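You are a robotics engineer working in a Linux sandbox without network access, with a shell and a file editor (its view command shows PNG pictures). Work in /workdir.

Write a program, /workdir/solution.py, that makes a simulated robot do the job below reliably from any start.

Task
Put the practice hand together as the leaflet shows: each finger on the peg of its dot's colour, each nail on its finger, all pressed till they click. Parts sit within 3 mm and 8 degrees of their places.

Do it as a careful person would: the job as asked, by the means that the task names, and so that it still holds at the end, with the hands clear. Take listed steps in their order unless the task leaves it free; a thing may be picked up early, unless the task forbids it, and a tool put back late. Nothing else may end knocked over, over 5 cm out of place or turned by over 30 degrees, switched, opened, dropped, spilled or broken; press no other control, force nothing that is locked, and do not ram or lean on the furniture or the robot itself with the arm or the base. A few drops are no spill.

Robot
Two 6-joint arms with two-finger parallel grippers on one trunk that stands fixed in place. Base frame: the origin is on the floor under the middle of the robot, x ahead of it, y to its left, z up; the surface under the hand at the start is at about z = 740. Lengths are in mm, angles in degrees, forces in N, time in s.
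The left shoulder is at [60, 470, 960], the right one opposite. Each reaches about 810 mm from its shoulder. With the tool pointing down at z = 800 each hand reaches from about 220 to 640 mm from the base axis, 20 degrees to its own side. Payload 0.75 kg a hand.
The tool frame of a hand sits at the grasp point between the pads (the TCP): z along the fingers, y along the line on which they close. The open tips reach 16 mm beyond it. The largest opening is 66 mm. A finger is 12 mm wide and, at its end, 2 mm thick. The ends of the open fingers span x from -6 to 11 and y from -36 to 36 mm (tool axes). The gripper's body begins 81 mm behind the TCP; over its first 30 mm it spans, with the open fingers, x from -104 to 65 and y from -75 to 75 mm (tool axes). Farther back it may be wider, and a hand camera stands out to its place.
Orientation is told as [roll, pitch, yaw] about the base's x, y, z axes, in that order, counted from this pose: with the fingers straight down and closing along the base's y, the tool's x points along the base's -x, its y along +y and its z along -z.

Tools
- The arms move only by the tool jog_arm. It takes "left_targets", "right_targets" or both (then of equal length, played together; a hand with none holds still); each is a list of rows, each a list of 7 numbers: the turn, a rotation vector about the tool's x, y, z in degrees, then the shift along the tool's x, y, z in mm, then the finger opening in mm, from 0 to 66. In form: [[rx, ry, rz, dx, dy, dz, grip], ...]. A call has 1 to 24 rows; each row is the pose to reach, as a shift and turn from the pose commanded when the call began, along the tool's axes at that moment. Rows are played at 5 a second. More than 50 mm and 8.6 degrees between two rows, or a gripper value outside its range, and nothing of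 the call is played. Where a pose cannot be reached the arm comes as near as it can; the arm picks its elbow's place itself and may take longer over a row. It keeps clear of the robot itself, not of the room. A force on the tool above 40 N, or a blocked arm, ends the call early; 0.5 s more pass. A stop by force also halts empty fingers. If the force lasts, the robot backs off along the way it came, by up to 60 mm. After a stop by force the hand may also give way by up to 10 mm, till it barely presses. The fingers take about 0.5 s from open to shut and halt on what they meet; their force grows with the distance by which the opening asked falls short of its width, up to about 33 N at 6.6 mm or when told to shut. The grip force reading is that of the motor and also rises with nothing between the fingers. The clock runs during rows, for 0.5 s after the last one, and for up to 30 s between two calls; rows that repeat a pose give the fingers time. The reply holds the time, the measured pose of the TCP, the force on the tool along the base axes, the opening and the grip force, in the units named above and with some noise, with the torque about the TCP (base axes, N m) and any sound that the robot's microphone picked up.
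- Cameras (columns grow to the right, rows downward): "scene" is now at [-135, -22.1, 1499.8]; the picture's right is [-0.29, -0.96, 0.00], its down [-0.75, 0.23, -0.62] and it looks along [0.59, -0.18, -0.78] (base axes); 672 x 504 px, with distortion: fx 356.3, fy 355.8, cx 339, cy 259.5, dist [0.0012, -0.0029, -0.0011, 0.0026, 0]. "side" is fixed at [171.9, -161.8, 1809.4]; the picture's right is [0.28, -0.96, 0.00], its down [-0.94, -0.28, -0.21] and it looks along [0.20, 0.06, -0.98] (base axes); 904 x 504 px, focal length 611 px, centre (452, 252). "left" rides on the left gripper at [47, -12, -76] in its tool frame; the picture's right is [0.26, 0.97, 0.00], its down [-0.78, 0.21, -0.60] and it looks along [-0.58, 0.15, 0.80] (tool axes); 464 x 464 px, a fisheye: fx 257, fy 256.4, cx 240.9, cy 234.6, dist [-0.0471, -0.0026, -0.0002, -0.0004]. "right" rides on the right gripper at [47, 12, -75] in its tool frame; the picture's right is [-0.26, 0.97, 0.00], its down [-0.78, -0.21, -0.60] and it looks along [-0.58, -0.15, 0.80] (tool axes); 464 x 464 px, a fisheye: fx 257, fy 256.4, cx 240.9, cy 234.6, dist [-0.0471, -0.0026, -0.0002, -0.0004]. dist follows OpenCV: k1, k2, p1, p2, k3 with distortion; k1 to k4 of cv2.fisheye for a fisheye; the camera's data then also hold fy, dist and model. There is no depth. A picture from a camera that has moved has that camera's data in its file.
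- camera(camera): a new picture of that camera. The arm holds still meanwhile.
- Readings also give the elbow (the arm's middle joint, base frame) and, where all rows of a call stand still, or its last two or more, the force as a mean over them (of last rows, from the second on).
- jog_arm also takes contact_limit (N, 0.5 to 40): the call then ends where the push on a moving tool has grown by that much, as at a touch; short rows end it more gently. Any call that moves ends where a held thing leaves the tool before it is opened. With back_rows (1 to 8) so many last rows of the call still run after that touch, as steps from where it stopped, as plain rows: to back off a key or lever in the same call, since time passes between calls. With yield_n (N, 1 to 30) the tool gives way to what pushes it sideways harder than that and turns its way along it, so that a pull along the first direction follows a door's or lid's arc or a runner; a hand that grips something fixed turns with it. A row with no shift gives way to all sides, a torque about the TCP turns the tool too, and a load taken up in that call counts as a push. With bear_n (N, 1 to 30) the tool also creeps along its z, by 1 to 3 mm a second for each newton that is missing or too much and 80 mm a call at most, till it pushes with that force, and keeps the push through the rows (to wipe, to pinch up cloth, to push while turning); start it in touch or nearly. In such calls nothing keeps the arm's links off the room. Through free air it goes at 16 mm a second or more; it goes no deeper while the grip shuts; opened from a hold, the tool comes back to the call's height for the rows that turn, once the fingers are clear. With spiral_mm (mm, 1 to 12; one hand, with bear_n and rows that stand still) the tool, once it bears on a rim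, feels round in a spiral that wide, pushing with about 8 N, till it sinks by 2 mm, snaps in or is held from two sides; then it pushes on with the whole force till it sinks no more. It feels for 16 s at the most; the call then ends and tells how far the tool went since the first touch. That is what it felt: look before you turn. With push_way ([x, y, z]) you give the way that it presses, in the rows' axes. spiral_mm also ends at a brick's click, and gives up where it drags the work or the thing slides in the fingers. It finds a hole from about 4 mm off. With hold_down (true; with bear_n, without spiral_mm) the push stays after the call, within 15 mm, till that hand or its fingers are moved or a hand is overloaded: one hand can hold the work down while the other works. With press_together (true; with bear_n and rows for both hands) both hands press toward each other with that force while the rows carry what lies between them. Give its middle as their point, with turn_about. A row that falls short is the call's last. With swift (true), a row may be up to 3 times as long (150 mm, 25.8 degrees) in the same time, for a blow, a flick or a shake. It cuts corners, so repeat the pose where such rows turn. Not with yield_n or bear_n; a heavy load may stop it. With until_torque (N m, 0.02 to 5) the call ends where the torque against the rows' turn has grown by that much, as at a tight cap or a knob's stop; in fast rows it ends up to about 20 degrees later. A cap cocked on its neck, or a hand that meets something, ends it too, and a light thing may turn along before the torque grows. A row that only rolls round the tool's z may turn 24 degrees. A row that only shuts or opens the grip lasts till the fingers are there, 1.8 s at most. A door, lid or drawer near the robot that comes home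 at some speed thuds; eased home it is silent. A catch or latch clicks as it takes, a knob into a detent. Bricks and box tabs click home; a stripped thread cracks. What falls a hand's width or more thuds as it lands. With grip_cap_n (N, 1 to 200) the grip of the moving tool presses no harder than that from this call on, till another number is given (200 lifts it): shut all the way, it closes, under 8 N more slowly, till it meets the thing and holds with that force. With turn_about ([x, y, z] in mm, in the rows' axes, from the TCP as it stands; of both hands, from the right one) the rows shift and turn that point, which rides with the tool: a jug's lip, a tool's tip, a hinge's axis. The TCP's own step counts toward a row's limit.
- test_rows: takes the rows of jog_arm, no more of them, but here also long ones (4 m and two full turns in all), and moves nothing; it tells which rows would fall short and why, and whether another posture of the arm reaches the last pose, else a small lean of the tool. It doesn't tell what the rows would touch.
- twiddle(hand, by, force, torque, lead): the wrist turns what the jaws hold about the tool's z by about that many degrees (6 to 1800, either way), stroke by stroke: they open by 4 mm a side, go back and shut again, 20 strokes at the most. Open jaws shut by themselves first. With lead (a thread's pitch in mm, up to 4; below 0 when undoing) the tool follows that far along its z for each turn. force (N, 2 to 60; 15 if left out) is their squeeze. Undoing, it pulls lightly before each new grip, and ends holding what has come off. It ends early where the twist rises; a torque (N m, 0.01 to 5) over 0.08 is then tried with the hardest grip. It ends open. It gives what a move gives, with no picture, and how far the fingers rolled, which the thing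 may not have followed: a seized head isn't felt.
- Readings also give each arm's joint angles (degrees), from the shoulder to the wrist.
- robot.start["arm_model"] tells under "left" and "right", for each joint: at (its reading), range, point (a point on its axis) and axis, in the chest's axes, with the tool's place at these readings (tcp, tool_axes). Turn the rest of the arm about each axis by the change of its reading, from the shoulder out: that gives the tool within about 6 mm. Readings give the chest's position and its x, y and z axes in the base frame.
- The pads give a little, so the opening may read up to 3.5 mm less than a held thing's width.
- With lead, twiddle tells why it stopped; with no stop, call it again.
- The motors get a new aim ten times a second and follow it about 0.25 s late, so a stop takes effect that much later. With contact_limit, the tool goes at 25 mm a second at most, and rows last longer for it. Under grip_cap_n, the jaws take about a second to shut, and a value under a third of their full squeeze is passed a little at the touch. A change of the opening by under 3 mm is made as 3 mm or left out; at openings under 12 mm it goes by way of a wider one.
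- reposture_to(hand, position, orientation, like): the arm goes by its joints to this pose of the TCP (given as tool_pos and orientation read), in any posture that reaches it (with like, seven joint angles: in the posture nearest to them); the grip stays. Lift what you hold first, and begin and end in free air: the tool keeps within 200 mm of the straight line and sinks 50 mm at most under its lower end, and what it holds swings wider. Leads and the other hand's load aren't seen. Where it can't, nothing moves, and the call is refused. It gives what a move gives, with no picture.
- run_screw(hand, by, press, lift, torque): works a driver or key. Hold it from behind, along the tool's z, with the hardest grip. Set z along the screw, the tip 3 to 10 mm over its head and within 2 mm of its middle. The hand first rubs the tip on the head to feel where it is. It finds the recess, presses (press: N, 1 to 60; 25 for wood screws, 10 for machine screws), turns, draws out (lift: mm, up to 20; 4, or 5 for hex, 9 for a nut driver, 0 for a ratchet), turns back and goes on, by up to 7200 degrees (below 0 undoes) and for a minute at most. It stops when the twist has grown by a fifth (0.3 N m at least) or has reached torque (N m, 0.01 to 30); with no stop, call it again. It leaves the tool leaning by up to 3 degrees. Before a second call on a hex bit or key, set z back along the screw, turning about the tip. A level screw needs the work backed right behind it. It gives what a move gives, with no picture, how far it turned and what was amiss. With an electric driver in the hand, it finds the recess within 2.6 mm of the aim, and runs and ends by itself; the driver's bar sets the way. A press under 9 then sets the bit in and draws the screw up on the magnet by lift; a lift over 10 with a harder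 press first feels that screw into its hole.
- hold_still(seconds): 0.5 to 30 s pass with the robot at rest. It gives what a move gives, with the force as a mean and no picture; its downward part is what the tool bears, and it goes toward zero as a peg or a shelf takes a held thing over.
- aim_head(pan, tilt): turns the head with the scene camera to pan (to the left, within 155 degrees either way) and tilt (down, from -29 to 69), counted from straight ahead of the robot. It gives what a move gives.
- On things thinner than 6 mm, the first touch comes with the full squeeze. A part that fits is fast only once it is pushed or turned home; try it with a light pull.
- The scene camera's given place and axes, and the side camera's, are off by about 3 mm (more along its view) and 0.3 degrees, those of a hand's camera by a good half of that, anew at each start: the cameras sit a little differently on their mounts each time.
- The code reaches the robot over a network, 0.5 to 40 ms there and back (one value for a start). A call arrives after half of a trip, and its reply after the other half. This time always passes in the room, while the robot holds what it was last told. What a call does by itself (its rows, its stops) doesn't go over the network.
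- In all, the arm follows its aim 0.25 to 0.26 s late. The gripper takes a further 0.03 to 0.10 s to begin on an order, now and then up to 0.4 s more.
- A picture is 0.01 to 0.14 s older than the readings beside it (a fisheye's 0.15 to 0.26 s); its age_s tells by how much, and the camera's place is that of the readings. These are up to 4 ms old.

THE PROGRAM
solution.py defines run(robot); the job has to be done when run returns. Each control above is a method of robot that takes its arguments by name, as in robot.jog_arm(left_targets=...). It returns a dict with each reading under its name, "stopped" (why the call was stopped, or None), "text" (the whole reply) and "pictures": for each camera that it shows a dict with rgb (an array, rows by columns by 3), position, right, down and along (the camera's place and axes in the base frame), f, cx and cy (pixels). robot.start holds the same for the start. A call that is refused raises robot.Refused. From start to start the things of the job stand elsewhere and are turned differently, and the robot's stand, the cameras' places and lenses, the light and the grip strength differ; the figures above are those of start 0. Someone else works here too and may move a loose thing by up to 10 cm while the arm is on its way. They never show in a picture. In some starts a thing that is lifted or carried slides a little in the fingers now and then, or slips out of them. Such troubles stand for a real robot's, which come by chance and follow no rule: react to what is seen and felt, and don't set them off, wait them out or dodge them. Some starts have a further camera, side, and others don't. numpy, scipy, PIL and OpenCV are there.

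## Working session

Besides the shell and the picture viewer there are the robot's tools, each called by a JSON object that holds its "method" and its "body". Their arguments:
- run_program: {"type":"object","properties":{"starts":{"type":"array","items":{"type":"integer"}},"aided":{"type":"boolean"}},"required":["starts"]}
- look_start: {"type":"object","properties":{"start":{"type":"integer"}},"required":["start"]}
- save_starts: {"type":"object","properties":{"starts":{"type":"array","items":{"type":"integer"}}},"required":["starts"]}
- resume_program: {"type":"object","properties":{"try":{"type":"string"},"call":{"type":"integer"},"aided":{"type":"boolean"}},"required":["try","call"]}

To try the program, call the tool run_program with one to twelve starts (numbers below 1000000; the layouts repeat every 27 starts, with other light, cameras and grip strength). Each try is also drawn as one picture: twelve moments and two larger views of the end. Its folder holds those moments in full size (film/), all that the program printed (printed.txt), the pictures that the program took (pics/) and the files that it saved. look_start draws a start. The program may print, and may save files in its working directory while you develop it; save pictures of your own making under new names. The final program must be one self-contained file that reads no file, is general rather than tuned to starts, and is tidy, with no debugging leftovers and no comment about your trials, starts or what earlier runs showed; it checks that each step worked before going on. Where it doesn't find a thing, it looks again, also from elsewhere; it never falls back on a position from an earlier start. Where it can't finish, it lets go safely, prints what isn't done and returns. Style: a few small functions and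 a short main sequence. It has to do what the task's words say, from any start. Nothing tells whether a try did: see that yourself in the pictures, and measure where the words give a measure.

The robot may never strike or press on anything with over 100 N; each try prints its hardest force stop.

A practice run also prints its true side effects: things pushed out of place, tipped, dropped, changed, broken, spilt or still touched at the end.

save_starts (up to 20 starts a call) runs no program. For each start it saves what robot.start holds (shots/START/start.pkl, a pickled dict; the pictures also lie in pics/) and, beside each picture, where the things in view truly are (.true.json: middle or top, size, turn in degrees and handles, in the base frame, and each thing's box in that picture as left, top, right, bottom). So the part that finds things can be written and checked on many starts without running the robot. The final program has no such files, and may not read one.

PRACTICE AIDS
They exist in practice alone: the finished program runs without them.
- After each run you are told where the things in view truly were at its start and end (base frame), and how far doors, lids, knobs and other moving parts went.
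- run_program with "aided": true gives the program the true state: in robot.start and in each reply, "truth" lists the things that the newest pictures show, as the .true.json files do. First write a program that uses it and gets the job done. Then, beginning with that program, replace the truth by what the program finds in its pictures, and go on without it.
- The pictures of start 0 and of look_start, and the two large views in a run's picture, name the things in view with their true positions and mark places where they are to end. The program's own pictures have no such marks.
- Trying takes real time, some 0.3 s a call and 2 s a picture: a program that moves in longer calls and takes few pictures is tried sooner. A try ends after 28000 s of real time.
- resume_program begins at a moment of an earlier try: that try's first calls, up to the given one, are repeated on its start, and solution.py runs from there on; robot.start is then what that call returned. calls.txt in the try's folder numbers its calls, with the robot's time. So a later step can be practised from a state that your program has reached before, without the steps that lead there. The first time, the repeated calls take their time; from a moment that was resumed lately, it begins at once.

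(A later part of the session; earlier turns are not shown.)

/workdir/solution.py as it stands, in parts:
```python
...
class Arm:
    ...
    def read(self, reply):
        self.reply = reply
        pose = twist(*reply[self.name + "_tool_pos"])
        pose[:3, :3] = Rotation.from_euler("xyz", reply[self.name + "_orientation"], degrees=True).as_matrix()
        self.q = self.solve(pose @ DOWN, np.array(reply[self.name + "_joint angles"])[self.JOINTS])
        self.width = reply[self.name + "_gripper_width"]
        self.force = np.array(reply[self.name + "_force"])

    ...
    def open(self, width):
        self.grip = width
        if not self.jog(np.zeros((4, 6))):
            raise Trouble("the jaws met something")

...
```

```bash
cd /workdir && cat d_find.py f_look.py
```

```text
# ----------------------------------------------------------------- finding

STEP = 2.0
GRID = np.stack(np.meshgrid(np.arange(120, 860, STEP), np.arange(-900, 480, STEP), indexing="ij"), -1)


def cells(points):
    """The rows and columns of the grid that some points lie over."""
    index = np.rint((points[..., :2] - GRID[0, 0]) / STEP).astype(int).clip(0, np.subtract(GRID.shape[:2], 1))
    return index[..., 0], index[..., 1]


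def relief(shape):
    """The height of a shape's top, all over the table."""
    heights = np.full(GRID.shape[:2], TABLE, np.float32)
    for z, k in sorted((z, k) for k, piece in enumerate(shape) for z in np.unique(piece.corners[:, 2].round())):
        upper = shape[k].corners[shape[k].corners[:, 2] > z - 2.5]
        hull = cv2.convexHull(np.column_stack(cells(upper)[::-1]).astype(np.int32))
        cv2.fillConvexPoly(heights, hull, max(z, TABLE))
    return heights


def grown(heights, margin):
    return cv2.dilate(heights, cv2.getStructuringElement(cv2.MORPH_ELLIPSE, (2 * round(margin / STEP) + 1,) * 2))


def clearance(heights, points, spare=0):
    """How far some points stay above a relief; there is no room at the platform that the robot stands on."""
    at_platform = (points[..., 0] < 190 + spare) & (np.abs(points[..., 2] - 807) < 45)
    return np.where(at_platform, -99, points[..., 2] - heights[cells(points)]).min(-1)


def seen_at(name):
    """The height at which a loose part is sought."""
    return 9 if name in FINGERS else 4


def flatten(view, heights):
    """A picture laid out on the grid."""
    points = place(inv(view.pose), np.dstack([GRID, heights]))
    pixels = view.project(points)
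    return view.look_up(pixels) * view.in_sight(points, pixels)[..., None]


def coloured_like(name, flat):
    """Where a flat picture has a part's colour."""
    (red, green, blue), light = flat.transpose(2, 0, 1), flat.mean(2)
    if name in FINGERS:
        return (red - blue > .22 * light + 6) & (green > blue)
    distances = {other: norm(flat / (light[..., None] + 1) - colour, axis=2) for other, colour in COLOURS.items()}
    nearest = distances[name] <= np.min(list(distances.values()), 0)
    if name == "white":
        return nearest & (light > 1.15 * cv2.medianBlur(light.clip(0, 255).astype(np.uint8), 25).clip(90))
    return nearest & (light > 20)


def oblongs(mask, length, width, share):
    """The places where a mask fills a share of an oblong of this size, the clearest first."""
    square = at_height(np.array(list(itertools.product(np.arange(-30, 31) * STEP, repeat=2))), 0)
    scores = []
    for turn in range(0, 180, 6):
        out = (np.abs(place(twist(rz=-turn), square)[:, :2]) - (length / 2, width / 2)).max(1).reshape(61, 61)
        inner, ring = out < 0, (out > 2) & (out < 8)
        scores.append(cv2.filter2D(mask.astype(np.float32), -1, inner / inner.sum() - ring / ring.sum()))
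    best, found = np.max(scores, 0), []
    for i, j in sorted(np.argwhere((best == grown(best, 10)) & (best > share)), key=lambda cell: -best[tuple(cell)]):
        spot = twist(*GRID[i, j], rz=6 * np.argmax([score[i, j] for score in scores]))
        if not any((np.abs((inv(other) @ spot)[:2, 3]) < (length * .6, width * .7)).all() for other in found):
            found.append(spot)
    return found


def rectangle(light, depth, width):
    """Where a map best steps up into a rectangle on all four sides: the steps' geometric mean, and the pose."""
    best = (-np.inf, None)
    a, b = round(depth / STEP / 2), round(width / STEP / 2)
    for turn in range(-60, 61, 3):
        warp = cv2.getRotationMatrix2D(np.array(light.shape[::-1]) / 2, -turn, 1) + [[0, 0, 0], [0, 0, 150]]
        turned = cv2.warpAffine(light, warp, (light.shape[1], light.shape[0] + 300), borderMode=cv2.BORDER_REPLICATE)
        bands = (cv2.blur(turned, (2 * b - 5, 3)), a, 0), (cv2.blur(turned, (3, 2 * a - 5)), b, 1)
        steps = [np.roll(band, side * (half - 3), axis) - np.roll(band, side * (half + 3), axis)
                 for band, half, axis in bands for side in (1, -1)]
        _, step, _, cell = cv2.minMaxLoc(np.clip(steps, 0, None).prod(0) ** .25)
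        if step > best[0]:
            cell = cv2.invertAffineTransform(warp) @ (*cell, 1)
            best = step, twist(*GRID[0, 0] + cell[::-1] * STEP, TABLE, rz=turn)
    return best


def leaflet_foot(light):
    """The middle of the standing leaflet's front edge; x points behind it."""
    mask = cv2.morphologyEx(((light > 1.3) & (GRID[..., 0] > 450)).astype(np.uint8), cv2.MORPH_CLOSE, np.ones((3, 3)))
    borders = cv2.findContours(mask, cv2.RETR_EXTERNAL, cv2.CHAIN_APPROX_NONE)[0]
    for border in sorted(borders, key=cv2.contourArea, reverse=True):
        patch = GRID[border[:, 0, 1], border[:, 0, 0]]
        left, right = (patch[(patch @ (-1.5, side)).argmax()] for side in (1, -1))
        if 350 < norm(left - right) < 480:
            return twist(*(left + right) / 2, TABLE, rz=np.degrees(np.arctan2(*(left - right) * (-1, 1))))
    return None


# ------------------------------------------------------- looking for the parts

SWEEP = [np.array((x, y)) for x in (330, 180, 480, 620) for y in range(280, -760, -130)]


def middle_of(name, pose):
    return place(pose, corners_of(SHAPES[name]).mean(0))[:2]


def settled(pose):
    """A fitted pose, made level and set on the table or the plate if it is nearly so."""
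    floor = TABLE + PLATE * (pose[2, 3] > TABLE + PLATE / 2)
    return level(twist(z=floor - pose[2, 3]) @ pose) if tilt(pose) < 6 and abs(floor - pose[2, 3]) < 4 else pose


def read_dot(bench, view, spot):
    """The name and pose of the finger that lies face up at a spot, or None twice."""
    found = [(45, None, None)]
    for name, turn in itertools.product((name for name in FINGERS if name not in bench.mounted), (0, 180)):
        guess = view.search(SHAPES[name], spot @ twist(rz=turn) @ lying(name), 14, (-4, 0, 4), 2)
        pose, share = view.fit(SHAPES[name], guess, (6, 6, 2, .3, .3, 8), (8, 6, 4, 2, 2))
        if share > .72 and view.shows(FINGERS[name][4], place(pose, DOT)):
            found.append((view.agreement(SHAPES[name], pose).sum(), name, level(pose)))
    return max(found, key=first)[1:]


def weigh(view, name, rest, guess):
    """Fit a part that lies in a given way: how well that agrees with the picture, the way, and the spot."""
    shape = moved(loose_shape(name), rest)
    doubt = (6, 6, 4, 12, 5, 8) if name in FINGERS else (5, 5, 2, 3, 3, 12)
    spot = view.fit(shape, guess, doubt, (8, 6, 4, 2, 2))[0]
    return (view.agreement(shape, spot) - .3).sum(), rest, spot


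def weigh_all(view, name, spot):
    """The best fits of a part at a spot, of all the ways that it can lie and be turned."""
    ray, fits = view.pose[:3, 3] - spot[:3, 3], []
    for rest, turn in itertools.product(rests(name), range(0, 360, 180 if name in FINGERS else 45)):
        height = place(rest, corners_of(SHAPES[name]).mean(0))[2] - seen_at(name)
        fits.append(weigh(view, name, rest, twist(*ray[:2] * height / ray[2]) @ spot @ twist(rz=turn)))
    return sorted(fits, key=first, reverse=True)[:16]


def examine(bench, name, fits, swing):
    """Take a second look from another side at what may be a fallen part; its name and pose, or None twice."""
    view = bench.look_at(fits[0][2][:2, 3], 85, swing + (45 if swing < 30 else -45), 40)
    with contextlib.suppress(Trouble):
        find_hand(bench, view, 8)
    if name in FINGERS:
        view.hiding += bench.standing()[1:]
        face_up = read_dot(bench, view, level(fits[0][2]))
        if face_up[0]:
            return face_up
    found = []
    for before, rest, spot in fits:
        score, _, spot = weigh(view, name, rest, spot)
        on_a_corner = abs(np.sin(np.radians(2 * bank(spot @ rest)))) * (name in FINGERS)
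        found.append(((before + score) * (1 - on_a_corner / 4), settled(spot) @ rest))
    score, pose = max(found, key=first)
    if name in FINGERS and tilt(pose) < 25 and not view.shows(FINGERS[name][4], place(pose, DOT)):
        return None, None
    return (name, pose) if score > (40 if name in FINGERS else 20) else (None, None)


def likely_spots(bench, name):
    """Where to look for a part first: where it was last, then at what the head's camera saw."""
    spots = [spot[:2, 3] for spot in bench.spots_like(name, bench.overview)[:8]]
    if name in bench.last_seen:
        last = bench.last_seen[name]
        spots = sorted(spots, key=lambda spot: norm(spot - last))
        return spots if spots and norm(spots[0] - last) < 40 else [last] + spots
    return sorted(spots, key=lambda spot: any(norm(spot - other) < 25 for other in bench.last_seen.values()))


def scan(bench, name, targets, swing):
    """Look at some spots from close by till a part is found, however it lies; its pose, or None."""
    done = []
    while targets and len(done) < 50:
        target, *targets = targets
        if any(norm(target - spot) < 15 for spot in done) or bench.depth_behind_leaflet(target) > 20:
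            continue
        done.append(target)
        view = bench.look_at(target, 120, swing)
        if name in FINGERS:
            view.hiding += bench.standing()[1:]
        for spot in sorted(bench.spots_like(name, view), key=lambda spot: norm(spot[:2, 3] - target))[:8]:
            away = norm(spot[:2, 3] - target)
            if away > 170:
                break
            found, pose = read_dot(bench, view, spot) if name in FINGERS else (None, None)
            if found is None:
                fits = weigh_all(view, name, spot)
                if fits[0][0] < (8 if name in FINGERS else 5):
                    continue
                if away > 35:
                    targets.insert(len(targets) * (name in FINGERS), spot[:2, 3])
                else:
                    found, pose = examine(bench, name, fits, swing)
            if pose is not None:
                bench.last_seen[found] = middle_of(found, pose)
                done.append(bench.last_seen[found])
                if found == name:
                    return pose
    return None


def locate(bench, name):
    """Find a loose part: at the likely spots, there again from other sides, then all over the table."""
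    spots = likely_spots(bench, name)
    for targets, swing in ((spots, 0), (spots[:2], 65), (spots[:2], -65), (SWEEP, 0)):
        pose = scan(bench, name, targets, swing + (0, -25, 25)[bench.attempt % 3])
        if pose is not None:
            return pose
    raise Trouble("it is not to be seen")


def refit(view, name, pose, span):
    """Correct a loose part's pose from a close view; it keeps its attitude unless another fits much better."""
    attitude = inv(level(pose)) @ pose
    shape = moved(loose_shape(name), attitude)
    kept, share = view.fit(shape, view.search(shape, level(pose), span, (-4, 0, 4)), (5, 5, 2, .3, .3, 5))
    tilted, tilted_share = view.fit(shape, kept, (5, 5, 8, 4, 8, 5), (10, 6, 4, 3, 2, 2))
    if max(share, tilted_share) < .42:
        raise Trouble("it is not where it was")
    return (tilted if name in FINGERS and tilted_share > share + .15 else level(kept)) @ attitude


def find_holder(bench, view, span=0):
    """Correct the holder's pose from a close view, and learn the order of the nails on it."""
    holder, rack = bench.holder, bench.rack
    if span:
        holder = view.search(holder_shape(())[:1], holder, span, (-4, 0, 4), 2)
    if rack is None:
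        seen = [view.colours(place(holder @ post, NAIL_TOP)) for post in POSTS]
        mismatch, rack = min((sum(colours[name] for colours, name in zip(seen, rack)), rack)
                             for rack in itertools.permutations(NAILS))
        if mismatch > 1.1:
            raise Trouble("the nails do not show on the holder")
    shape = bench.nail_holder(rack)
    holder, share = view.fit(shape, view.search(shape, holder, 4, (-2, 0, 2), 1), (5, 5, 4 if span else 1, .3, .3, 3))
    if share < .6:
        raise Trouble("the nail holder is not where it was")
    bench.holder, bench.rack = level(holder), rack


def find_hand(bench, view, span=0):
    """Correct the base's pose from a close view."""
    hand, base = bench.hand(), bench.base
    if span:
        base = view.fit(hand, view.search(hand, base, span, (-3, 0, 3), 2), (5, 5, 4, .3, .3, 3), (8, 6, 4, 3))[0]
    base, share = view.fit(hand, level(base), (2, 2, 2, .2, .2, .6))
    if share < .6:
        raise Trouble("the base is not where it was")
    bench.base = base


def find_play(bench, view, finger):
    """Note how far a finger is turned on its peg."""
    peg = twist(-ROOT_TO_PEG)
    pose, share = view.fit(moved(SHAPES[finger], inv(peg)), bench.base @ bench.mounted[finger] @ peg,
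                           (.3, .3, .1, .1, .1, 1.5), (6, 4, 3, 2))
    if share > .55:
        slot = place(inv(bench.seat(finger) @ peg) @ pose, (ROOT_TO_PEG + TIP_TO_SLOT - FINGERS[finger][0], 0, 0))
        bench.mounted[finger] = SEATS[finger] @ peg @ twist(rz=np.degrees(slot[1] / slot[0])) @ inv(peg)
```

```bash
cd /workdir && cat g_take.py
```

```text
# ------------------------------------------------------------ taking the parts

def grip_at(along, height, turn=0, pitch=0, roll=0):
    """The tool's pose in a part's frame, the tips of the jaws at a given place."""
    return twist(along, 0, height, rz=turn) @ twist(ry=pitch) @ twist(rx=roll) @ twist(PAD_X, 0, TIP_Z) @ DOWN


# cost; the tool in the part's frame, before and after the jaws have squared the part; the jaws' opening
Grip = collections.namedtuple("Grip", "cost open shut opening")
FITTING = {**dict.fromkeys(FINGERS, Grip(0, grip_at(-28, 2.8), grip_at(-28, 2.8), 30)),
           **dict.fromkeys(NAILS, Grip(0, grip_at(-1, -1), grip_at(-1, -1), 28))}
SPOTS = np.array([twist(x, y, rz=turn) for x in range(260, 590, 20) for y in range(-740, 300, 20)
                  for turn in range(0, 360, 30)])


def is_ready(bench, name, pose):
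    """Whether the right hand can take a part that lies so in the grip that it is fitted with."""
    grip, tool = FITTING[name], pose @ FITTING[name].open
    room = clearance(bench.room(middle_of(name, pose)), place(tool, gripper_points(grip.opening)))
    return abs(bank(pose)) < 9 and tilt(pose) < 32 and room > 0 and bench.right.reaches(tool)


def holds_on(name, pose):
    """Where a part can be held: cost, the point, the jaws' turn and skew, how far they reach past it, the width."""
    skews = (0, 15, -15, 30, -30)
    if name in FINGERS:
        length = FINGERS[name][0]
        return [(cost, place(pose, (along, 0, 7.8)), turn, skew, 5, 20) for turn in (0, 180) for skew in skews
                for cost, along in ((0, -.45 * length), (.5, -15), (.6, 22 - length))]
    point, leaning = place(pose, (-5, 0, 1)) + .7 * UP, 15 < abs(bank(pose)) < 165
    return ([(1, point, turn, 0, depth, 27.3) for turn in (90, -90) for depth in (5, 3.3)]
            + [(10 * leaning, point, turn, skew, 3.5, 17) for turn in (0, 180) for skew in skews])


def grips_on(bench, name, pose):
    """The grips on a loose part that have room; the straighter and deeper, the cheaper."""
    room, grips = bench.room(middle_of(name, pose)) + (.7 if name in FINGERS else 0), []
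    ways = itertools.product(holds_on(name, pose), (0, 15, -15, 30, -30, -41, 45), (0, 8, -8, 16, -16), (10, 5))
    for (cost, point, turn, skew, depth, width), pitch, roll, play in ways:
        opening, anchor = width + play + abs(skew) / 4, twist(*point, rz=heading(pose))
        tool, shut = (anchor @ grip_at(0, 0, turn + k * skew, pitch, roll) @ twist(z=depth) for k in (1, 0))
        lift = twist(z=max(0, -clearance(room, place(tool, gripper_points(opening)))))
        bite = TIP_Z - (inv(lift @ tool) @ anchor)[2, 3]
        if name in FINGERS:
            askew = (bank(pose) - (-roll if turn else roll) + 45) % 90 - 45
            shut = anchor @ twist(rx=askew) @ inv(anchor) @ shut
        if bite > 1.5:
            cost += abs(pitch) / 25 + abs(roll) / 8 + abs(skew) / 15 + (play < 10) * 2.5 + max(0, 4 - bite) / 2
            grips.append(Grip(cost + bench.chance(), inv(pose) @ lift @ tool, inv(pose) @ lift @ shut, opening))
    return grips


def better_lies(name, pose):
    """Ways to let go of a part so that it comes to lie face up, or nearer to that, with their costs.

    A finger that is far from that is stood on its tip, leaning so that it sinks on to its underside.
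    """
    now, rolls = abs(bank(pose)), (20, 42) if name in FINGERS else (45, 70, 80, 90)
    return [(0, lying(name, 0, -9 * (name in NAILS))), (8 + now / 12, lying(name, bank(pose))),
            *((roll / 12, lying(name, side * roll)) for roll in rolls for side in (1, -1) if roll < now - 22),
            *((lean / 10, twist(-17) @ lying(name, 0, -lean)) for lean in (58, 66) if name in FINGERS and now > 60)]


def good_spots(bench, name, pose, room):
    """Free level places where the right hand can take a part well, the nearest first.

    A fallen part goes some way off and well inside the arm's range, where there is more choice of grips.
    """
    spots, grip, rest = SPOTS.copy(), FITTING[name], rests(name)[0]
    stretch, away = (560, 0) if tilt(pose) < 60 else (480, bench.random.uniform(40, 120))
    spots = spots[bench.right.stretch(twist(z=TABLE) @ spots @ rest @ grip.open) < stretch]
    spots[:, 2, 3] = room[cells(spots[:, :2, 3])]
    spine = cells(place(spots, [(x * np.ptp(corners_of(SHAPES[name])[:, 0]), 0, 0) for x in (-.45, -.2, 0, .2, .45)]))
    even = (grown(room, 22)[spine].max(1) + grown(-room, 16)[spine].max(1) < 1) & (spots[:, 2, 3] < TABLE + PLATE + 4)
    spots = spots[even]
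    spots = spots[clearance(grown(room, 10), place(spots @ rest @ grip.open, gripper_points(grip.opening)), 10) > 0]
    turns = np.degrees(np.arctan2(spots[:, 1, 0], spots[:, 0, 0]))
    distance = norm(np.c_[spots[:, :2, 3] - middle_of(name, pose), wrap(turns - heading(pose)) / 2], axis=1)
    return spots[np.argsort(np.abs(distance - away) + 10 * (spots[:, 2, 3] - TABLE))]


def way_out(tool):
    """Two poses for leaving a part; if the jaws lean sideways, the upper one first rolls it on."""
    aside = twist(*-20 * tool[2, 1] * tool[:2, 1]) @ tool
    return aside, aside @ twist(z=-30)


def plan_relay(bench, name, pose, grips, arms):
    """How a part is best laid down anew: the arm, the grip, the new spot, and the tool's pose for letting go."""
    room = bench.room(middle_of(name, pose))
    spots, roomy, plans = good_spots(bench, name, pose, room), grown(room, 8), []
    for grip, (cost, lie) in itertools.product(grips, better_lies(name, pose)):
        drop = max(0, .7 - place(lie @ grip.shut, gripper_points(grip.opening - 5))[:, 2].min())
        if drop < 6 and tilt(lie @ grip.shut @ DOWN) < 84.5:
            plans.append((grip.cost + cost + drop / 2, grip, twist(z=drop) @ lie @ grip.shut))
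    for (_, grip, release), arm in itertools.product(sorted(plans, key=first), arms):
        near = spots[arm.stretch(spots @ release) < 580]
        if len(near) and (arm.hold is not None or arm.reaches(pose @ grip.open)):
            for tool in (release, *way_out(release)):
                near = near[clearance(roomy, place(near @ tool, gripper_points(grip.opening - 5))) > 0]
            for spot in (near[k] for k in np.unique(np.geomspace(1, 2000, 50).astype(int)) - 1 if k < len(near)):
                if arm.reaches(spot @ release) and bench.right.reaches(spot @ rests(name)[0] @ FITTING[name].open, 6):
                    return arm, grip, spot, spot @ release
    raise Trouble("no hand can bring it to a better place")


def take_hold(arm, pose, grip, lifts, sink=0):
    """Go down the last bit, shut the jaws on a part and lift it gently."""
    if arm.creep(twist(z=sink / 2) @ pose @ grip.open, .7) > 2.5:
        raise Trouble("the jaws do not get round it")
    if sink:
        arm.move(twist(z=-sink) @ pose @ grip.open, .3, .15, touching=True)
    arm.open(0)
    if not 4 < arm.width < grip.opening - 3:
        raise Trouble("the jaws missed it")
    arm.hold, start = inv(grip.shut) @ grip.open @ inv(arm.pose) @ pose, arm.pose
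    for height in lifts:
        arm.move(twist(z=height) @ start, .4, .2)


def pick_up(bench, arm, name, pose, grip):
    """Close in on a loose part by sight and take it; for a flat nail the jaws go down till they touch."""
    bench.use(arm).grip = grip.opening
    bench.travel(arm, arm.drawn_in(pose @ grip.open @ twist(z=-45)))
    for back, span in ((35, 15), (18, 4)):
        arm.move(pose @ grip.open @ twist(z=-back), last=.3)
        pose = refit(arm.look(), name, pose, span)
    tips, part = place(pose @ grip.open, gripper_points(grip.opening)), place(pose, corners_of(loose_shape(name)))
    take_hold(arm, pose, grip, (10,), 2.5 * (name in NAILS and tips[:, 2].min() < part[:, 2].min() + 1.5))
    bench.loose = [spot for spot in bench.loose if norm(spot[:2, 3] - middle_of(name, pose)) > 22]


def put_down(bench, name, arm, spot, release):
    """Lay the held part on a spot and draw the jaws away from it."""
    bench.travel(bench.use(arm), twist(z=25) @ release)
    arm.creep(twist(z=5) @ release, 1)
    arm.move(release, .4, .2, touching=True)
    arm.hold, bench.last_seen[name] = None, spot[:2, 3]
    arm.open(arm.width + 8)
    aside, back = way_out(arm.pose)
    arm.move(aside, .6, .3, touching=True)
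    arm.move(arm.drawn_in(back), 1, .5)


def take_from_holder(bench, name):
    """Take a nail off its post; whether it was there."""
    arm, grip = bench.use(bench.right), FITTING[name]
    arm.grip = grip.opening
    over = twist(18 + (0, 12, -10)[bench.attempt % 3], 0, 48 + 10 * (bench.attempt % 2))
    bench.travel(arm, arm.drawn_in(bench.holder @ over @ grip.open))
    find_holder(bench, arm.look(), 24)
    post = POSTS[bench.rack.index(name)]
    for height in (22, 9):
        arm.move(twist(z=height) @ bench.holder @ post @ grip.open, last=.3)
        view = arm.look()
        find_holder(bench, view)
        nail = bench.holder @ post
        if not view.shows(name, place(nail, NAIL_TOP)) or view.agreement(SHAPES[name], nail).mean() < .15:
            bench.last_seen.setdefault(name, nail[:2, 3])
            return False
    take_hold(arm, nail, grip, (4, 9, 16))
    return True


def fetch(bench, name):
    """Take a part in the right hand; one that lies awkwardly is first laid down better."""
    by_holder = name not in bench.last_seen or norm(bench.last_seen[name] - bench.holder[:2, 3]) < 100
    if name in NAILS and by_holder and take_from_holder(bench, name):
        return
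    for _ in range(6):
        pose = locate(bench, name)
        if is_ready(bench, name, pose):
            return pick_up(bench, bench.right, name, pose, FITTING[name])
        arm, grip, spot, release = plan_relay(bench, name, pose, grips_on(bench, name, pose), (bench.right, bench.left))
        pick_up(bench, arm, name, pose, grip)
        put_down(bench, name, arm, spot, release)
    raise Trouble("it does not come to lie well")


def empty_hands(bench, name):
    """Lay a part that is still held on a free bit of the table."""
    for arm in (bench.right, bench.left):
        if arm.hold is not None:
            grip = Grip(0, inv(arm.hold), inv(arm.hold), arm.width + 11)
            *_, spot, release = plan_relay(bench, name, arm.pose @ arm.hold, [grip], [arm])
            put_down(bench, name, arm, spot, release)
```

```bash
cd /workdir && python3 - <<'EOF'
import ast, re
src = open('solution.py').read(); tree = ast.parse(src)
names = [n.name for n in ast.walk(tree) if isinstance(n, (ast.FunctionDef, ast.ClassDef))]
names += [t.id for n in tree.body if isinstance(n, ast.Assign) for x in n.targets for t in ast.walk(x) if isinstance(t, ast.Name)]
print('unused', [n for n in names if len(re.findall(r'\b%s\b' % n, src)) < 2])
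print('file/truth use', re.findall(r'truth|pickle|imwrite|imread|(?<![.\w])open\(|np\.load', src))
print([l.strip() for l in src.splitlines() if 'print(' in l])
EOF
grep -n "open(" solution.py | head
```

```text
unused ['run']
file/truth use ['open(']
['print("%s: %s" % (name, trouble))', 'print("clearing away: %s" % trouble)', 'print("not done: " + ", ".join(undone) if undone else "all ten parts are in place and have clicked")']
693:    def open(self, width):
1251:    arm.open(0)
1277:    arm.open(arm.width + 8)
1394:    arm.open(arm.width + 8)
1402:    arm.open(0)
```

{"method": "run_program", "body": {"starts": [2080,2081,2082,2083,2084,2085,2086,2087,2088,2089,2090,2091]}}

```text
start 2080: the program ran to its end; ended at 1096 s after 606 calls; force stops 2, the hardest at 43 N; side effects: none; picture: runs/061_start2080/film.png
truly, at the start (base frame, mm): practice thumb middle [248.0, 152.0, 748.0], turned -140.0 degrees; red false nail middle [415.0, -537.0, 768.0], turned 4.0 degrees; practice index finger middle [509.0, -42.0, 748.0], turned 111.0 degrees; pink false nail middle [346.0, -441.0, 768.0], turned -34.0 degrees; practice middle finger middle [377.0, 195.0, 748.0], turned -28.0 degrees; white false nail middle [392.0, -506.0, 768.0], turned -50.0 degrees; practice ring finger middle [527.0, 46.0, 748.0], turned 56.0 degrees; purple false nail middle [438.0, -570.0, 768.0], turned -66.0 degrees; practice little finger middle [408.0, -17.0, 748.0], turned 29.0 degrees; teal false nail middle [368.0, -472.0, 768.0], turned -82.0 degrees; practice hand base middle [370.0, -250.0, 766.0], turned -90.0 degrees; practice hand leaflet middle [635.0, -373.0, 873.0], turned -97.0 degrees; nail holder middle [396.0, -502.0, 755.0], turned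 -54.0 degrees
truly, at the end (base frame, mm): practice thumb middle [386.0, -170.0, 762.0], turned -90.0 degrees; red false nail middle [372.0, -148.0, 764.0], turned -90.0 degrees; practice index finger middle [319.0, -214.0, 762.0], turned -90.0 degrees; pink false nail middle [287.0, -202.0, 764.0], turned -89.0 degrees; practice middle finger middle [306.0, -246.0, 762.0], turned -90.0 degrees; white false nail middle [266.0, -243.0, 764.0], turned -90.0 degrees; practice ring finger middle [312.0, -279.0, 762.0], turned -90.0 degrees; purple false nail middle [276.0, -286.0, 764.0], turned -92.0 degrees; practice little finger middle [331.0, -308.0, 762.0], turned -90.0 degrees; teal false nail middle [305.0, -321.0, 764.0], turned -90.0 degrees; nail holder middle [396.0, -502.0, 755.0], turned -54.0 degrees
all ten parts are in place and have clicked

start 2081: the program ran to its end; ended at 1048 s after 573 calls; force stops 0; side effects: none; picture: runs/061_start2081/film.png
truly, at the start (base frame, mm): practice thumb middle [639.0, 135.0, 748.0], turned 174.0 degrees; red false nail middle [336.0, -493.0, 768.0], turned -66.0 degrees; practice index finger middle [320.0, 290.0, 748.0], turned 127.0 degrees; pink false nail middle [402.0, -394.0, 768.0], turned -104.0 degrees; practice middle finger middle [327.0, 123.0, 748.0], turned 9.0 degrees; white false nail middle [357.0, -460.0, 768.0], turned -120.0 degrees; practice ring finger middle [506.0, 89.0, 748.0], turned -137.0 degrees; purple false nail middle [312.0, -526.0, 768.0], turned -136.0 degrees; practice little finger middle [408.0, 95.0, 748.0], turned -68.0 degrees; teal false nail middle [380.0, -426.0, 768.0], turned -152.0 degrees; practice hand base middle [470.0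, -150.0, 766.0], turned -90.0 degrees
truly, at the end (base frame, mm): practice thumb middle [486.0, -70.0, 762.0], turned -90.0 degrees; red false nail middle [472.0, -47.0, 764.0], turned -90.0 degrees; practice index finger middle [419.0, -113.0, 762.0], turned -90.0 degrees; pink false nail middle [387.0, -102.0, 764.0], turned -89.0 degrees; practice middle finger middle [406.0, -146.0, 762.0], turned -89.0 degrees; white false nail middle [366.0, -143.0, 764.0], turned -89.0 degrees; practice ring finger middle [412.0, -179.0, 762.0], turned -90.0 degrees; purple false nail middle [376.0, -187.0, 764.0], turned -90.0 degrees; practice little finger middle [431.0, -208.0, 762.0], turned -90.0 degrees; teal false nail middle [405.0, -221.0, 764.0], turned -91.0 degrees; nail holder middle [361.0, -463.0, 755.0], turned -124.0 degrees
all ten parts are in place and have clicked

start 2082: the program ran to its end; ended at 2085 s after 1094 calls; force stops 1, the hardest at 40 N; side effects: none; picture: runs/061_start2082/film.png
truly, at the start (base frame, mm): practice thumb middle [520.0, -171.0, 748.0], turned -174.0 degrees; red false nail middle [495.0, -726.0, 768.0], turned -27.0 degrees; practice index finger middle [579.0, 144.0, 748.0], turned 145.0 degrees; pink false nail middle [484.0, -607.0, 768.0], turned -65.0 degrees; practice middle finger middle [356.0, 58.0, 748.0], turned -153.0 degrees; white false nail middle [491.0, -687.0, 768.0], turned -81.0 degrees; practice ring finger middle [403.0, -65.0, 748.0], turned 79.0 degrees; purple false nail middle [498.0, -766.0, 768.0], turned -97.0 degrees; practice little finger middle [559.0, -51.0, 748.0], turned 120.0 degrees; teal false nail middle [488.0, -646.0, 768.0], turned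 -113.0 degrees; practice hand base middle [470.0, -350.0, 766.0], turned -90.0 degrees
truly, at the end (base frame, mm): practice thumb middle [486.0, -270.0, 762.0], turned -91.0 degrees; red false nail middle [473.0, -247.0, 764.0], turned -91.0 degrees; practice index finger middle [419.0, -313.0, 762.0], turned -90.0 degrees; pink false nail middle [387.0, -302.0, 764.0], turned -90.0 degrees; practice middle finger middle [406.0, -346.0, 762.0], turned -90.0 degrees; white false nail middle [366.0, -343.0, 764.0], turned -90.0 degrees; practice ring finger middle [412.0, -379.0, 762.0], turned -90.0 degrees; purple false nail middle [376.0, -386.0, 764.0], turned -91.0 degrees; practice little finger middle [431.0, -408.0, 762.0], turned -90.0 degrees; teal false nail middle [405.0, -421.0, 764.0], turned -90.0 degrees; nail holder middle [496.0, -688.0, 755.0], turned -84.0 degrees
ring: it is not where it was
red: it slipped out of the jaws
red: it is not where it was
red: it is not to be seen
red: it is not where it was
red: it is not to be seen
red: it is not to be seen
red: it is not where it was
red: it is not where it was
red: it is not to be seen
all ten parts are in place and have clicked

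start 2083: the program ran to its end; ended at 1086 s after 595 calls; force stops 0; side effects: none; picture: runs/061_start2083/film.png
truly, at the start (base frame, mm): practice thumb middle [284.0, 144.0, 748.0], turned 180.0 degrees; red false nail middle [282.0, -490.0, 768.0], turned -39.0 degrees; practice index finger middle [477.0, 283.0, 748.0], turned -57.0 degrees; pink false nail middle [295.0, -372.0, 768.0], turned -77.0 degrees; practice middle finger middle [235.0, -100.0, 748.0], turned -153.0 degrees; white false nail middle [285.0, -451.0, 768.0], turned -93.0 degrees; practice ring finger middle [422.0, 98.0, 748.0], turned 115.0 degrees; purple false nail middle [276.0, -530.0, 768.0], turned -109.0 degrees; practice little finger middle [435.0, -21.0, 748.0], turned 99.0 degrees; teal false nail middle [291.0, -410.0, 768.0], turned -125.0 degrees; practice hand base middle [420.0, -200.0, 766.0], turned -90.0 degrees; practice hand leaflet middle [696.0, -95.0, 873.0], turned -100.0 degrees; nail holder middle [291.0, -451.0, 755.0], turned -97.0 degrees
truly, at the end (base frame, mm): practice thumb middle [436.0, -120.0, 762.0], turned -91.0 degrees; red false nail middle [423.0, -97.0, 764.0], turned -90.0 degrees; practice index finger middle [369.0, -163.0, 762.0], turned -90.0 degrees; pink false nail middle [337.0, -152.0, 764.0], turned -89.0 degrees; practice middle finger middle [356.0, -196.0, 762.0], turned -90.0 degrees; white false nail middle [316.0, -193.0, 764.0], turned -92.0 degrees; practice ring finger middle [362.0, -229.0, 762.0], turned -90.0 degrees; purple false nail middle [326.0, -236.0, 764.0], turned -90.0 degrees; practice little finger middle [381.0, -258.0, 762.0], turned -89.0 degrees; teal false nail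 middle [355.0, -271.0, 764.0], turned -90.0 degrees; nail holder middle [290.0, -451.0, 755.0], turned -97.0 degrees
all ten parts are in place and have clicked

start 2084: the program ran to its end; ended at 992 s after 556 calls; force stops 0; side effects: none; picture: runs/061_start2084/film.png
truly, at the start (base frame, mm): practice thumb middle [621.0, -66.0, 748.0], turned -143.0 degrees; red false nail middle [474.0, -668.0, 768.0], turned -23.0 degrees; practice index finger middle [337.0, 158.0, 748.0], turned 89.0 degrees; pink false nail middle [454.0, -551.0, 768.0], turned -61.0 degrees; practice middle finger middle [516.0, -98.0, 748.0], turned 58.0 degrees; white false nail middle [466.0, -630.0, 768.0], turned -77.0 degrees; practice ring finger middle [378.0, 27.0, 748.0], turned -77.0 degrees; purple false nail middle [479.0, -708.0, 768.0], turned -93.0 degrees; practice little finger middle [295.0, -124.0, 748.0], turned 64.0 degrees; teal false nail middle [461.0, -589.0, 768.0], turned -109.0 degrees; practice hand base middle [470.0, -300.0, 766.0], turned -90.0 degrees
truly, at the end (base frame, mm): practice thumb middle [486.0, -220.0, 762.0], turned -92.0 degrees; red false nail middle [473.0, -197.0, 764.0], turned -89.0 degrees; practice index finger middle [420.0, -263.0, 762.0], turned -91.0 degrees; pink false nail middle [388.0, -251.0, 764.0], turned -91.0 degrees; practice middle finger middle [406.0, -296.0, 762.0], turned -90.0 degrees; white false nail middle [366.0, -293.0, 764.0], turned -90.0 degrees; practice ring finger middle [412.0, -329.0, 762.0], turned -90.0 degrees; purple false nail middle [376.0, -337.0, 764.0], turned -90.0 degrees; practice little finger middle [431.0, -357.0, 762.0], turned -90.0 degrees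; teal false nail middle [405.0, -371.0, 764.0], turned -91.0 degrees; nail holder middle [473.0, -630.0, 755.0], turned -81.0 degrees
ring: it is not where it was
all ten parts are in place and have clicked

start 2085: the program ran to its end; ended at 947 s after 542 calls; force stops 1, the hardest at 40 N; side effects: none; picture: runs/061_start2085/film.png
truly, at the start (base frame, mm): practice thumb middle [409.0, 86.0, 748.0], turned -116.0 degrees; red false nail middle [316.0, -627.0, 768.0], turned -50.0 degrees; practice index finger middle [415.0, -93.0, 748.0], turned -70.0 degrees; pink false nail middle [352.0, -513.0, 768.0], turned -88.0 degrees; practice middle finger middle [595.0, -110.0, 748.0], turned -53.0 degrees; white false nail middle [327.0, -589.0, 768.0], turned -104.0 degrees; practice ring finger middle [515.0, -54.0, 748.0], turned -4.0 degrees; purple false nail middle [303.0, -664.0, 768.0], turned -120.0 degrees; practice little finger middle [263.0, -106.0, 748.0], turned -22.0 degrees; teal false nail middle [340.0, -550.0, 768.0], turned -136.0 degrees; practice hand base middle [470.0, -300.0, 766.0], turned -90.0 degrees; nail holder middle [333.0, -590.0, 755.0], turned -108.0 degrees; practice hand leaflet middle [784.0, -293.0, 873.0], turned -96.0 degrees
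truly, at the end (base frame, mm): practice thumb middle [486.0, -220.0, 762.0], turned -91.0 degrees; red false nail middle [473.0, -197.0, 764.0], turned -90.0 degrees; practice index finger middle [419.0, -264.0, 762.0], turned -90.0 degrees; pink false nail middle [387.0, -252.0, 764.0], turned -91.0 degrees; practice middle finger middle [406.0, -296.0, 762.0], turned -89.0 degrees; white false nail middle [366.0, -294.0, 764.0], turned -90.0 degrees; practice ring finger middle [412.0, -329.0, 762.0], turned -90.0 degrees; purple false nail middle [376.0, -336.0, 764.0], turned -91.0 degrees; practice little finger middle [431.0, -358.0, 762.0], turned -89.0 degrees; teal false nail middle [405.0, -371.0, 764.0], turned -89.0 degrees; nail holder middle [333.0, -591.0, 755.0], turned -107.0 degrees
all ten parts are in place and have clicked

start 2086: the program ran to its end; ended at 1037 s after 576 calls; force stops 0; side effects: none; picture: runs/061_start2086/film.png
truly, at the start (base frame, mm): practice thumb middle [324.0, -13.0, 748.0], turned -26.0 degrees; red false nail middle [521.0, -546.0, 768.0], turned -1.0 degrees; practice index finger middle [301.0, 192.0, 748.0], turned 42.0 degrees; pink false nail middle [460.0, -444.0, 768.0], turned -39.0 degrees; practice middle finger middle [407.0, -12.0, 748.0], turned -8.0 degrees; white false nail middle [500.0, -513.0, 768.0], turned -55.0 degrees; practice ring finger middle [561.0, 157.0, 748.0], turned 49.0 degrees; purple false nail middle [540.0, -581.0, 768.0], turned -71.0 degrees; practice little finger middle [478.0, 271.0, 748.0], turned 152.0 degrees; teal false nail middle [480.0, -477.0, 768.0], turned -87.0 degrees; practice hand base middle [470.0, -200.0, 766.0],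 turned -90.0 degrees
truly, at the end (base frame, mm): practice thumb middle [486.0, -120.0, 762.0], turned -90.0 degrees; red false nail middle [472.0, -97.0, 764.0], turned -90.0 degrees; practice index finger middle [419.0, -163.0, 762.0], turned -90.0 degrees; pink false nail middle [388.0, -151.0, 764.0], turned -93.0 degrees; practice middle finger middle [406.0, -196.0, 762.0], turned -90.0 degrees; white false nail middle [366.0, -193.0, 764.0], turned -90.0 degrees; practice ring finger middle [412.0, -229.0, 762.0], turned -91.0 degrees; purple false nail middle [376.0, -236.0, 764.0], turned -88.0 degrees; practice little finger middle [431.0, -258.0, 762.0], turned -90.0 degrees; teal false nail middle [405.0, -271.0, 764.0], turned -91.0 degrees
little: it is not where it was
all ten parts are in place and have clicked

start 2087: the program ran to its end; ended at 1268 s after 670 calls; force stops 0; side effects: none; picture: runs/061_start2087/film.png
truly, at the start (base frame, mm): practice thumb middle [472.0, 9.0, 748.0], turned 18.0 degrees; red false nail middle [332.0, -543.0, 768.0], turned -69.0 degrees; practice index finger middle [350.0, 205.0, 748.0], turned -127.0 degrees; pink false nail middle [403.0, -447.0, 768.0], turned -107.0 degrees; practice middle finger middle [316.0, 6.0, 748.0], turned 106.0 degrees; white false nail middle [355.0, -511.0, 768.0], turned -123.0 degrees; practice ring finger middle [470.0, 158.0, 748.0], turned 132.0 degrees; purple false nail middle [308.0, -575.0, 768.0], turned -139.0 degrees; practice little finger middle [319.0, 80.0, 748.0], turned 115.0 degrees; teal false nail middle [380.0, -479.0, 768.0], turned -155.0 degrees; practice hand base middle [420.0, -200.0, 766.0], turned -90.0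 degrees
truly, at the end (base frame, mm): practice thumb middle [436.0, -120.0, 762.0], turned -90.0 degrees; red false nail middle [423.0, -97.0, 764.0], turned -90.0 degrees; practice index finger middle [369.0, -163.0, 762.0], turned -90.0 degrees; pink false nail middle [337.0, -152.0, 764.0], turned -89.0 degrees; practice middle finger middle [356.0, -196.0, 762.0], turned -90.0 degrees; white false nail middle [316.0, -193.0, 764.0], turned -92.0 degrees; practice ring finger middle [362.0, -229.0, 762.0], turned -90.0 degrees; purple false nail middle [326.0, -236.0, 764.0], turned -91.0 degrees; practice little finger middle [381.0, -258.0, 762.0], turned -90.0 degrees; teal false nail middle [355.0, -271.0, 764.0], turned -91.0 degrees; nail holder middle [359.0, -514.0, 755.0], turned -127.0 degrees
purple: it slipped out of the jaws
all ten parts are in place and have clicked

start 2088: the program ran to its end; ended at 3401 s after 1705 calls; force stops 9, the hardest at 45 N; side effects: none; picture: runs/061_start2088/film.png
truly, at the start (base frame, mm): practice thumb middle [467.0, 107.0, 748.0], turned 164.0 degrees; red false nail middle [340.0, -485.0, 768.0], turned -33.0 degrees; practice index finger middle [357.0, 312.0, 748.0], turned 7.0 degrees; pink false nail middle [341.0, -366.0, 768.0], turned -71.0 degrees; practice middle finger middle [291.0, 109.0, 748.0], turned 21.0 degrees; white false nail middle [339.0, -446.0, 768.0], turned -87.0 degrees; practice ring finger middle [254.0, 248.0, 748.0], turned 171.0 degrees; purple false nail middle [338.0, -525.0, 768.0], turned -103.0 degrees; practice little finger middle [378.0, 64.0, 748.0], turned 149.0 degrees; teal false nail middle [341.0, -405.0, 768.0], turned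 -119.0 degrees; practice hand base middle [420.0, -150.0, 766.0], turned -90.0 degrees
truly, at the end (base frame, mm): practice thumb middle [436.0, -70.0, 762.0], turned -90.0 degrees; red false nail middle [423.0, -44.0, 767.0], turned -111.0 degrees; practice index finger middle [369.0, -113.0, 762.0], turned -90.0 degrees; pink false nail middle [337.0, -102.0, 764.0], turned -89.0 degrees; practice middle finger middle [356.0, -146.0, 762.0], turned -90.0 degrees; white false nail middle [316.0, -143.0, 764.0], turned -91.0 degrees; practice ring finger middle [362.0, -179.0, 762.0], turned -90.0 degrees; purple false nail middle [326.0, -186.0, 764.0], turned -90.0 degrees; practice little finger middle [381.0, -207.0, 762.0], turned -90.0 degrees; teal false nail middle [355.0, -221.0, 764.0], turned -91.0 degrees; nail holder middle [346.0, -444.0, 755.0], turned -92.0 degrees
red: it slipped out of the jaws
red: it is not to be seen
red: it is not to be seen
red: it is not to be seen
red: it is not to be seen
red: it is not to be seen
red: it is not to be seen
red: it is not to be seen
teal: it does not go into its seat
red: it is not to be seen
not done: red

start 2089: the program ran to its end; ended at 1098 s after 596 calls; force stops 0; side effects: none; picture: runs/061_start2089/film.png
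truly, at the start (base frame, mm): practice thumb middle [462.0, -66.0, 748.0], turned -90.0 degrees; red false nail middle [354.0, -639.0, 768.0], turned -16.0 degrees; practice index finger middle [593.0, 63.0, 748.0], turned 9.0 degrees; pink false nail middle [321.0, -524.0, 768.0], turned -54.0 degrees; practice middle finger middle [398.0, 49.0, 748.0], turned -2.0 degrees; white false nail middle [342.0, -601.0, 768.0], turned -70.0 degrees; practice ring finger middle [551.0, -126.0, 748.0], turned -78.0 degrees; purple false nail middle [364.0, -677.0, 768.0], turned -86.0 degrees; practice little finger middle [415.0, 171.0, 748.0], turned 50.0 degrees; teal false nail middle [332.0, -562.0, 768.0], turned -102.0 degrees; practice hand base middle [420.0, -300.0, 766.0], turned -90.0 degrees
truly, at the end (base frame, mm): practice thumb middle [436.0, -220.0, 762.0], turned -90.0 degrees; red false nail middle [422.0, -197.0, 764.0], turned -89.0 degrees; practice index finger middle [369.0, -263.0, 762.0], turned -90.0 degrees; pink false nail middle [338.0, -252.0, 764.0], turned -92.0 degrees; practice middle finger middle [356.0, -296.0, 762.0], turned -90.0 degrees; white false nail middle [316.0, -293.0, 764.0], turned -90.0 degrees; practice ring finger middle [362.0, -329.0, 762.0], turned -90.0 degrees; purple false nail middle [326.0, -336.0, 764.0], turned -90.0 degrees; practice little finger middle [381.0, -358.0, 762.0], turned -90.0 degrees; teal false nail middle [355.0, -371.0, 764.0], turned -90.0 degrees; nail holder middle [348.0, -600.0, 755.0], turned -75.0 degrees
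all ten parts are in place and have clicked

start 2090: the program ran to its end; ended at 1030 s after 568 calls; force stops 0; side effects: none; picture: runs/061_start2090/film.png
truly, at the start (base frame, mm): practice thumb middle [425.0, 89.0, 748.0], turned 106.0 degrees; red false nail middle [443.0, -610.0, 768.0], turned -52.0 degrees; practice index finger middle [421.0, 244.0, 748.0], turned 144.0 degrees; pink false nail middle [482.0, -498.0, 768.0], turned -90.0 degrees; practice middle finger middle [235.0, 44.0, 748.0], turned 86.0 degrees; white false nail middle [455.0, -573.0, 768.0], turned -106.0 degrees; practice ring finger middle [525.0, 80.0, 748.0], turned 22.0 degrees; purple false nail middle [428.0, -647.0, 768.0], turned -122.0 degrees; practice little finger middle [534.0, -35.0, 748.0], turned 119.0 degrees; teal false nail middle [469.0, -534.0, 768.0], turned -138.0 degrees; practice hand base middle [420.0, -250.0, 766.0], turned -90.0 degrees
truly, at the end (base frame, mm): practice thumb middle [436.0, -170.0, 762.0], turned -90.0 degrees; red false nail middle [423.0, -147.0, 764.0], turned -90.0 degrees; practice index finger middle [369.0, -213.0, 762.0], turned -90.0 degrees; pink false nail middle [337.0, -202.0, 764.0], turned -90.0 degrees; practice middle finger middle [356.0, -246.0, 762.0], turned -90.0 degrees; white false nail middle [316.0, -243.0, 764.0], turned -91.0 degrees; practice ring finger middle [362.0, -279.0, 762.0], turned -90.0 degrees; purple false nail middle [326.0, -286.0, 764.0], turned -92.0 degrees; practice little finger middle [381.0, -308.0, 762.0], turned -90.0 degrees; teal false nail middle [355.0, -321.0, 764.0], turned -90.0 degrees; nail holder middle [461.0, -575.0, 755.0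], turned -110.0 degrees
all ten parts are in place and have clicked

start 2091: the program ran to its end; ended at 1163 s after 633 calls; force stops 0; side effects: none; picture: runs/061_start2091/film.png
truly, at the start (base frame, mm): practice thumb middle [473.0, 64.0, 748.0], turned 128.0 degrees; red false nail middle [286.0, -533.0, 768.0], turned -54.0 degrees; practice index finger middle [343.0, 223.0, 748.0], turned -86.0 degrees; pink false nail middle [330.0, -422.0, 768.0], turned -92.0 degrees; practice middle finger middle [238.0, 16.0, 748.0], turned -49.0 degrees; white false nail middle [300.0, -496.0, 768.0], turned -108.0 degrees; practice ring finger middle [238.0, 124.0, 748.0], turned -83.0 degrees; purple false nail middle [270.0, -569.0, 768.0], turned -124.0 degrees; practice little finger middle [348.0, 46.0, 748.0], turned 99.0 degrees; teal false nail middle [316.0, -458.0, 768.0], turned -140.0 degrees; practice hand base middle [420.0, -200.0, 766.0], turned -90.0 degrees; practice hand leaflet middle [739.0, -124.0, 873.0], turned -101.0 degrees
truly, at the end (base frame, mm): practice thumb middle [436.0, -120.0, 762.0], turned -90.0 degrees; red false nail middle [422.0, -97.0, 764.0], turned -90.0 degrees; practice index finger middle [370.0, -163.0, 762.0], turned -91.0 degrees; pink false nail middle [338.0, -151.0, 764.0], turned -94.0 degrees; practice middle finger middle [356.0, -196.0, 762.0], turned -90.0 degrees; white false nail middle [316.0, -192.0, 764.0], turned -91.0 degrees; practice ring finger middle [362.0, -228.0, 762.0], turned -91.0 degrees; purple false nail middle [326.0, -235.0, 764.0], turned -92.0 degrees; practice little finger middle [381.0, -258.0, 762.0], turned -90.0 degrees; teal false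 nail middle [355.0, -271.0, 764.0], turned -91.0 degrees; nail holder middle [306.0, -498.0, 755.0], turned -112.0 degrees
all ten parts are in place and have clicked
```

View /workdir/runs/061_start2088/film.png

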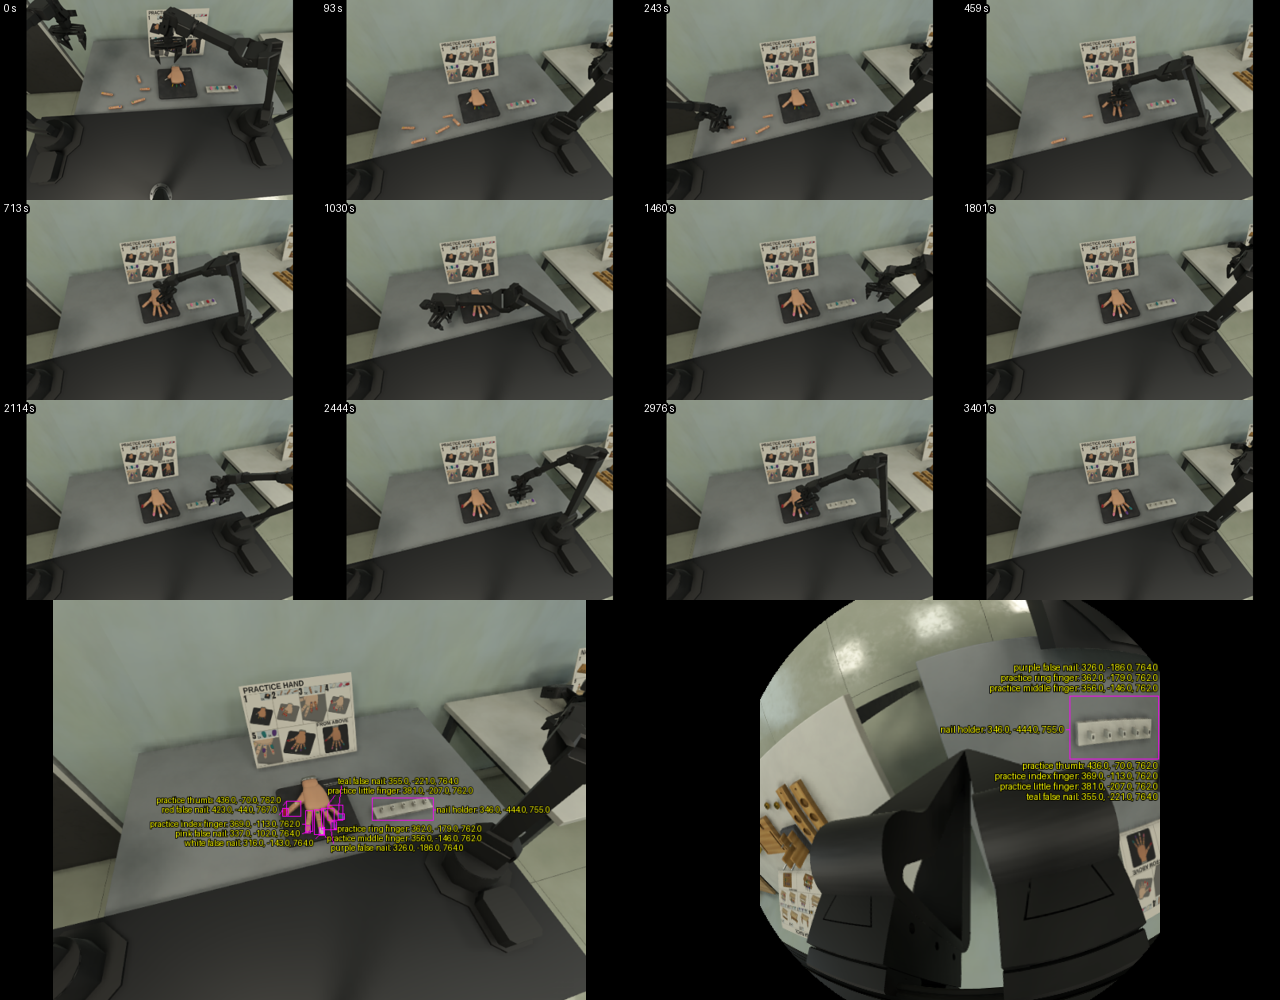

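```bash
cd /workdir && for s in 2088 2082; do echo == $s; grep -n camera runs/061_start$s/calls.txt | wc -l; python3 - <<EOF
import os
p=sorted(os.listdir('runs/061_start$s/pics')); p=[x for x in p if x.endswith('png')]
print(len(p), p[:3], p[-3:]); print([x for x in p if 'scene' in x])
EOF
grep -vE "^[0-9]+ [0-9.]+ s (jog_arm|camera|reposture_to|aim_head)$" runs/061_start$s/calls.txt | head -30; done
```

```text
== 2088
467
471 ['000_left.png', '000_right.png', '000_scene.png'] ['993_left.png', '997_right.png', '999_right.png']
['000_scene.png', '011_scene.png', '1077_scene.png', '1173_scene.png', '1455_scene.png', '145_scene.png', '1639_scene.png', '218_scene.png', '295_scene.png', '363_scene.png', '578_scene.png', '679_scene.png', '777_scene.png', '875_scene.png', '977_scene.png']
== 2082
322
326 ['000_left.png', '000_right.png', '000_scene.png'] ['993_right.png', '995_right.png', '997_right.png']
['000_scene.png', '010_scene.png', '1087_scene.png', '109_scene.png', '198_scene.png', '275_scene.png', '287_scene.png', '340_scene.png', '520_scene.png', '543_scene.png', '641_scene.png', '662_scene.png', '760_scene.png', '857_scene.png', '878_scene.png']
```

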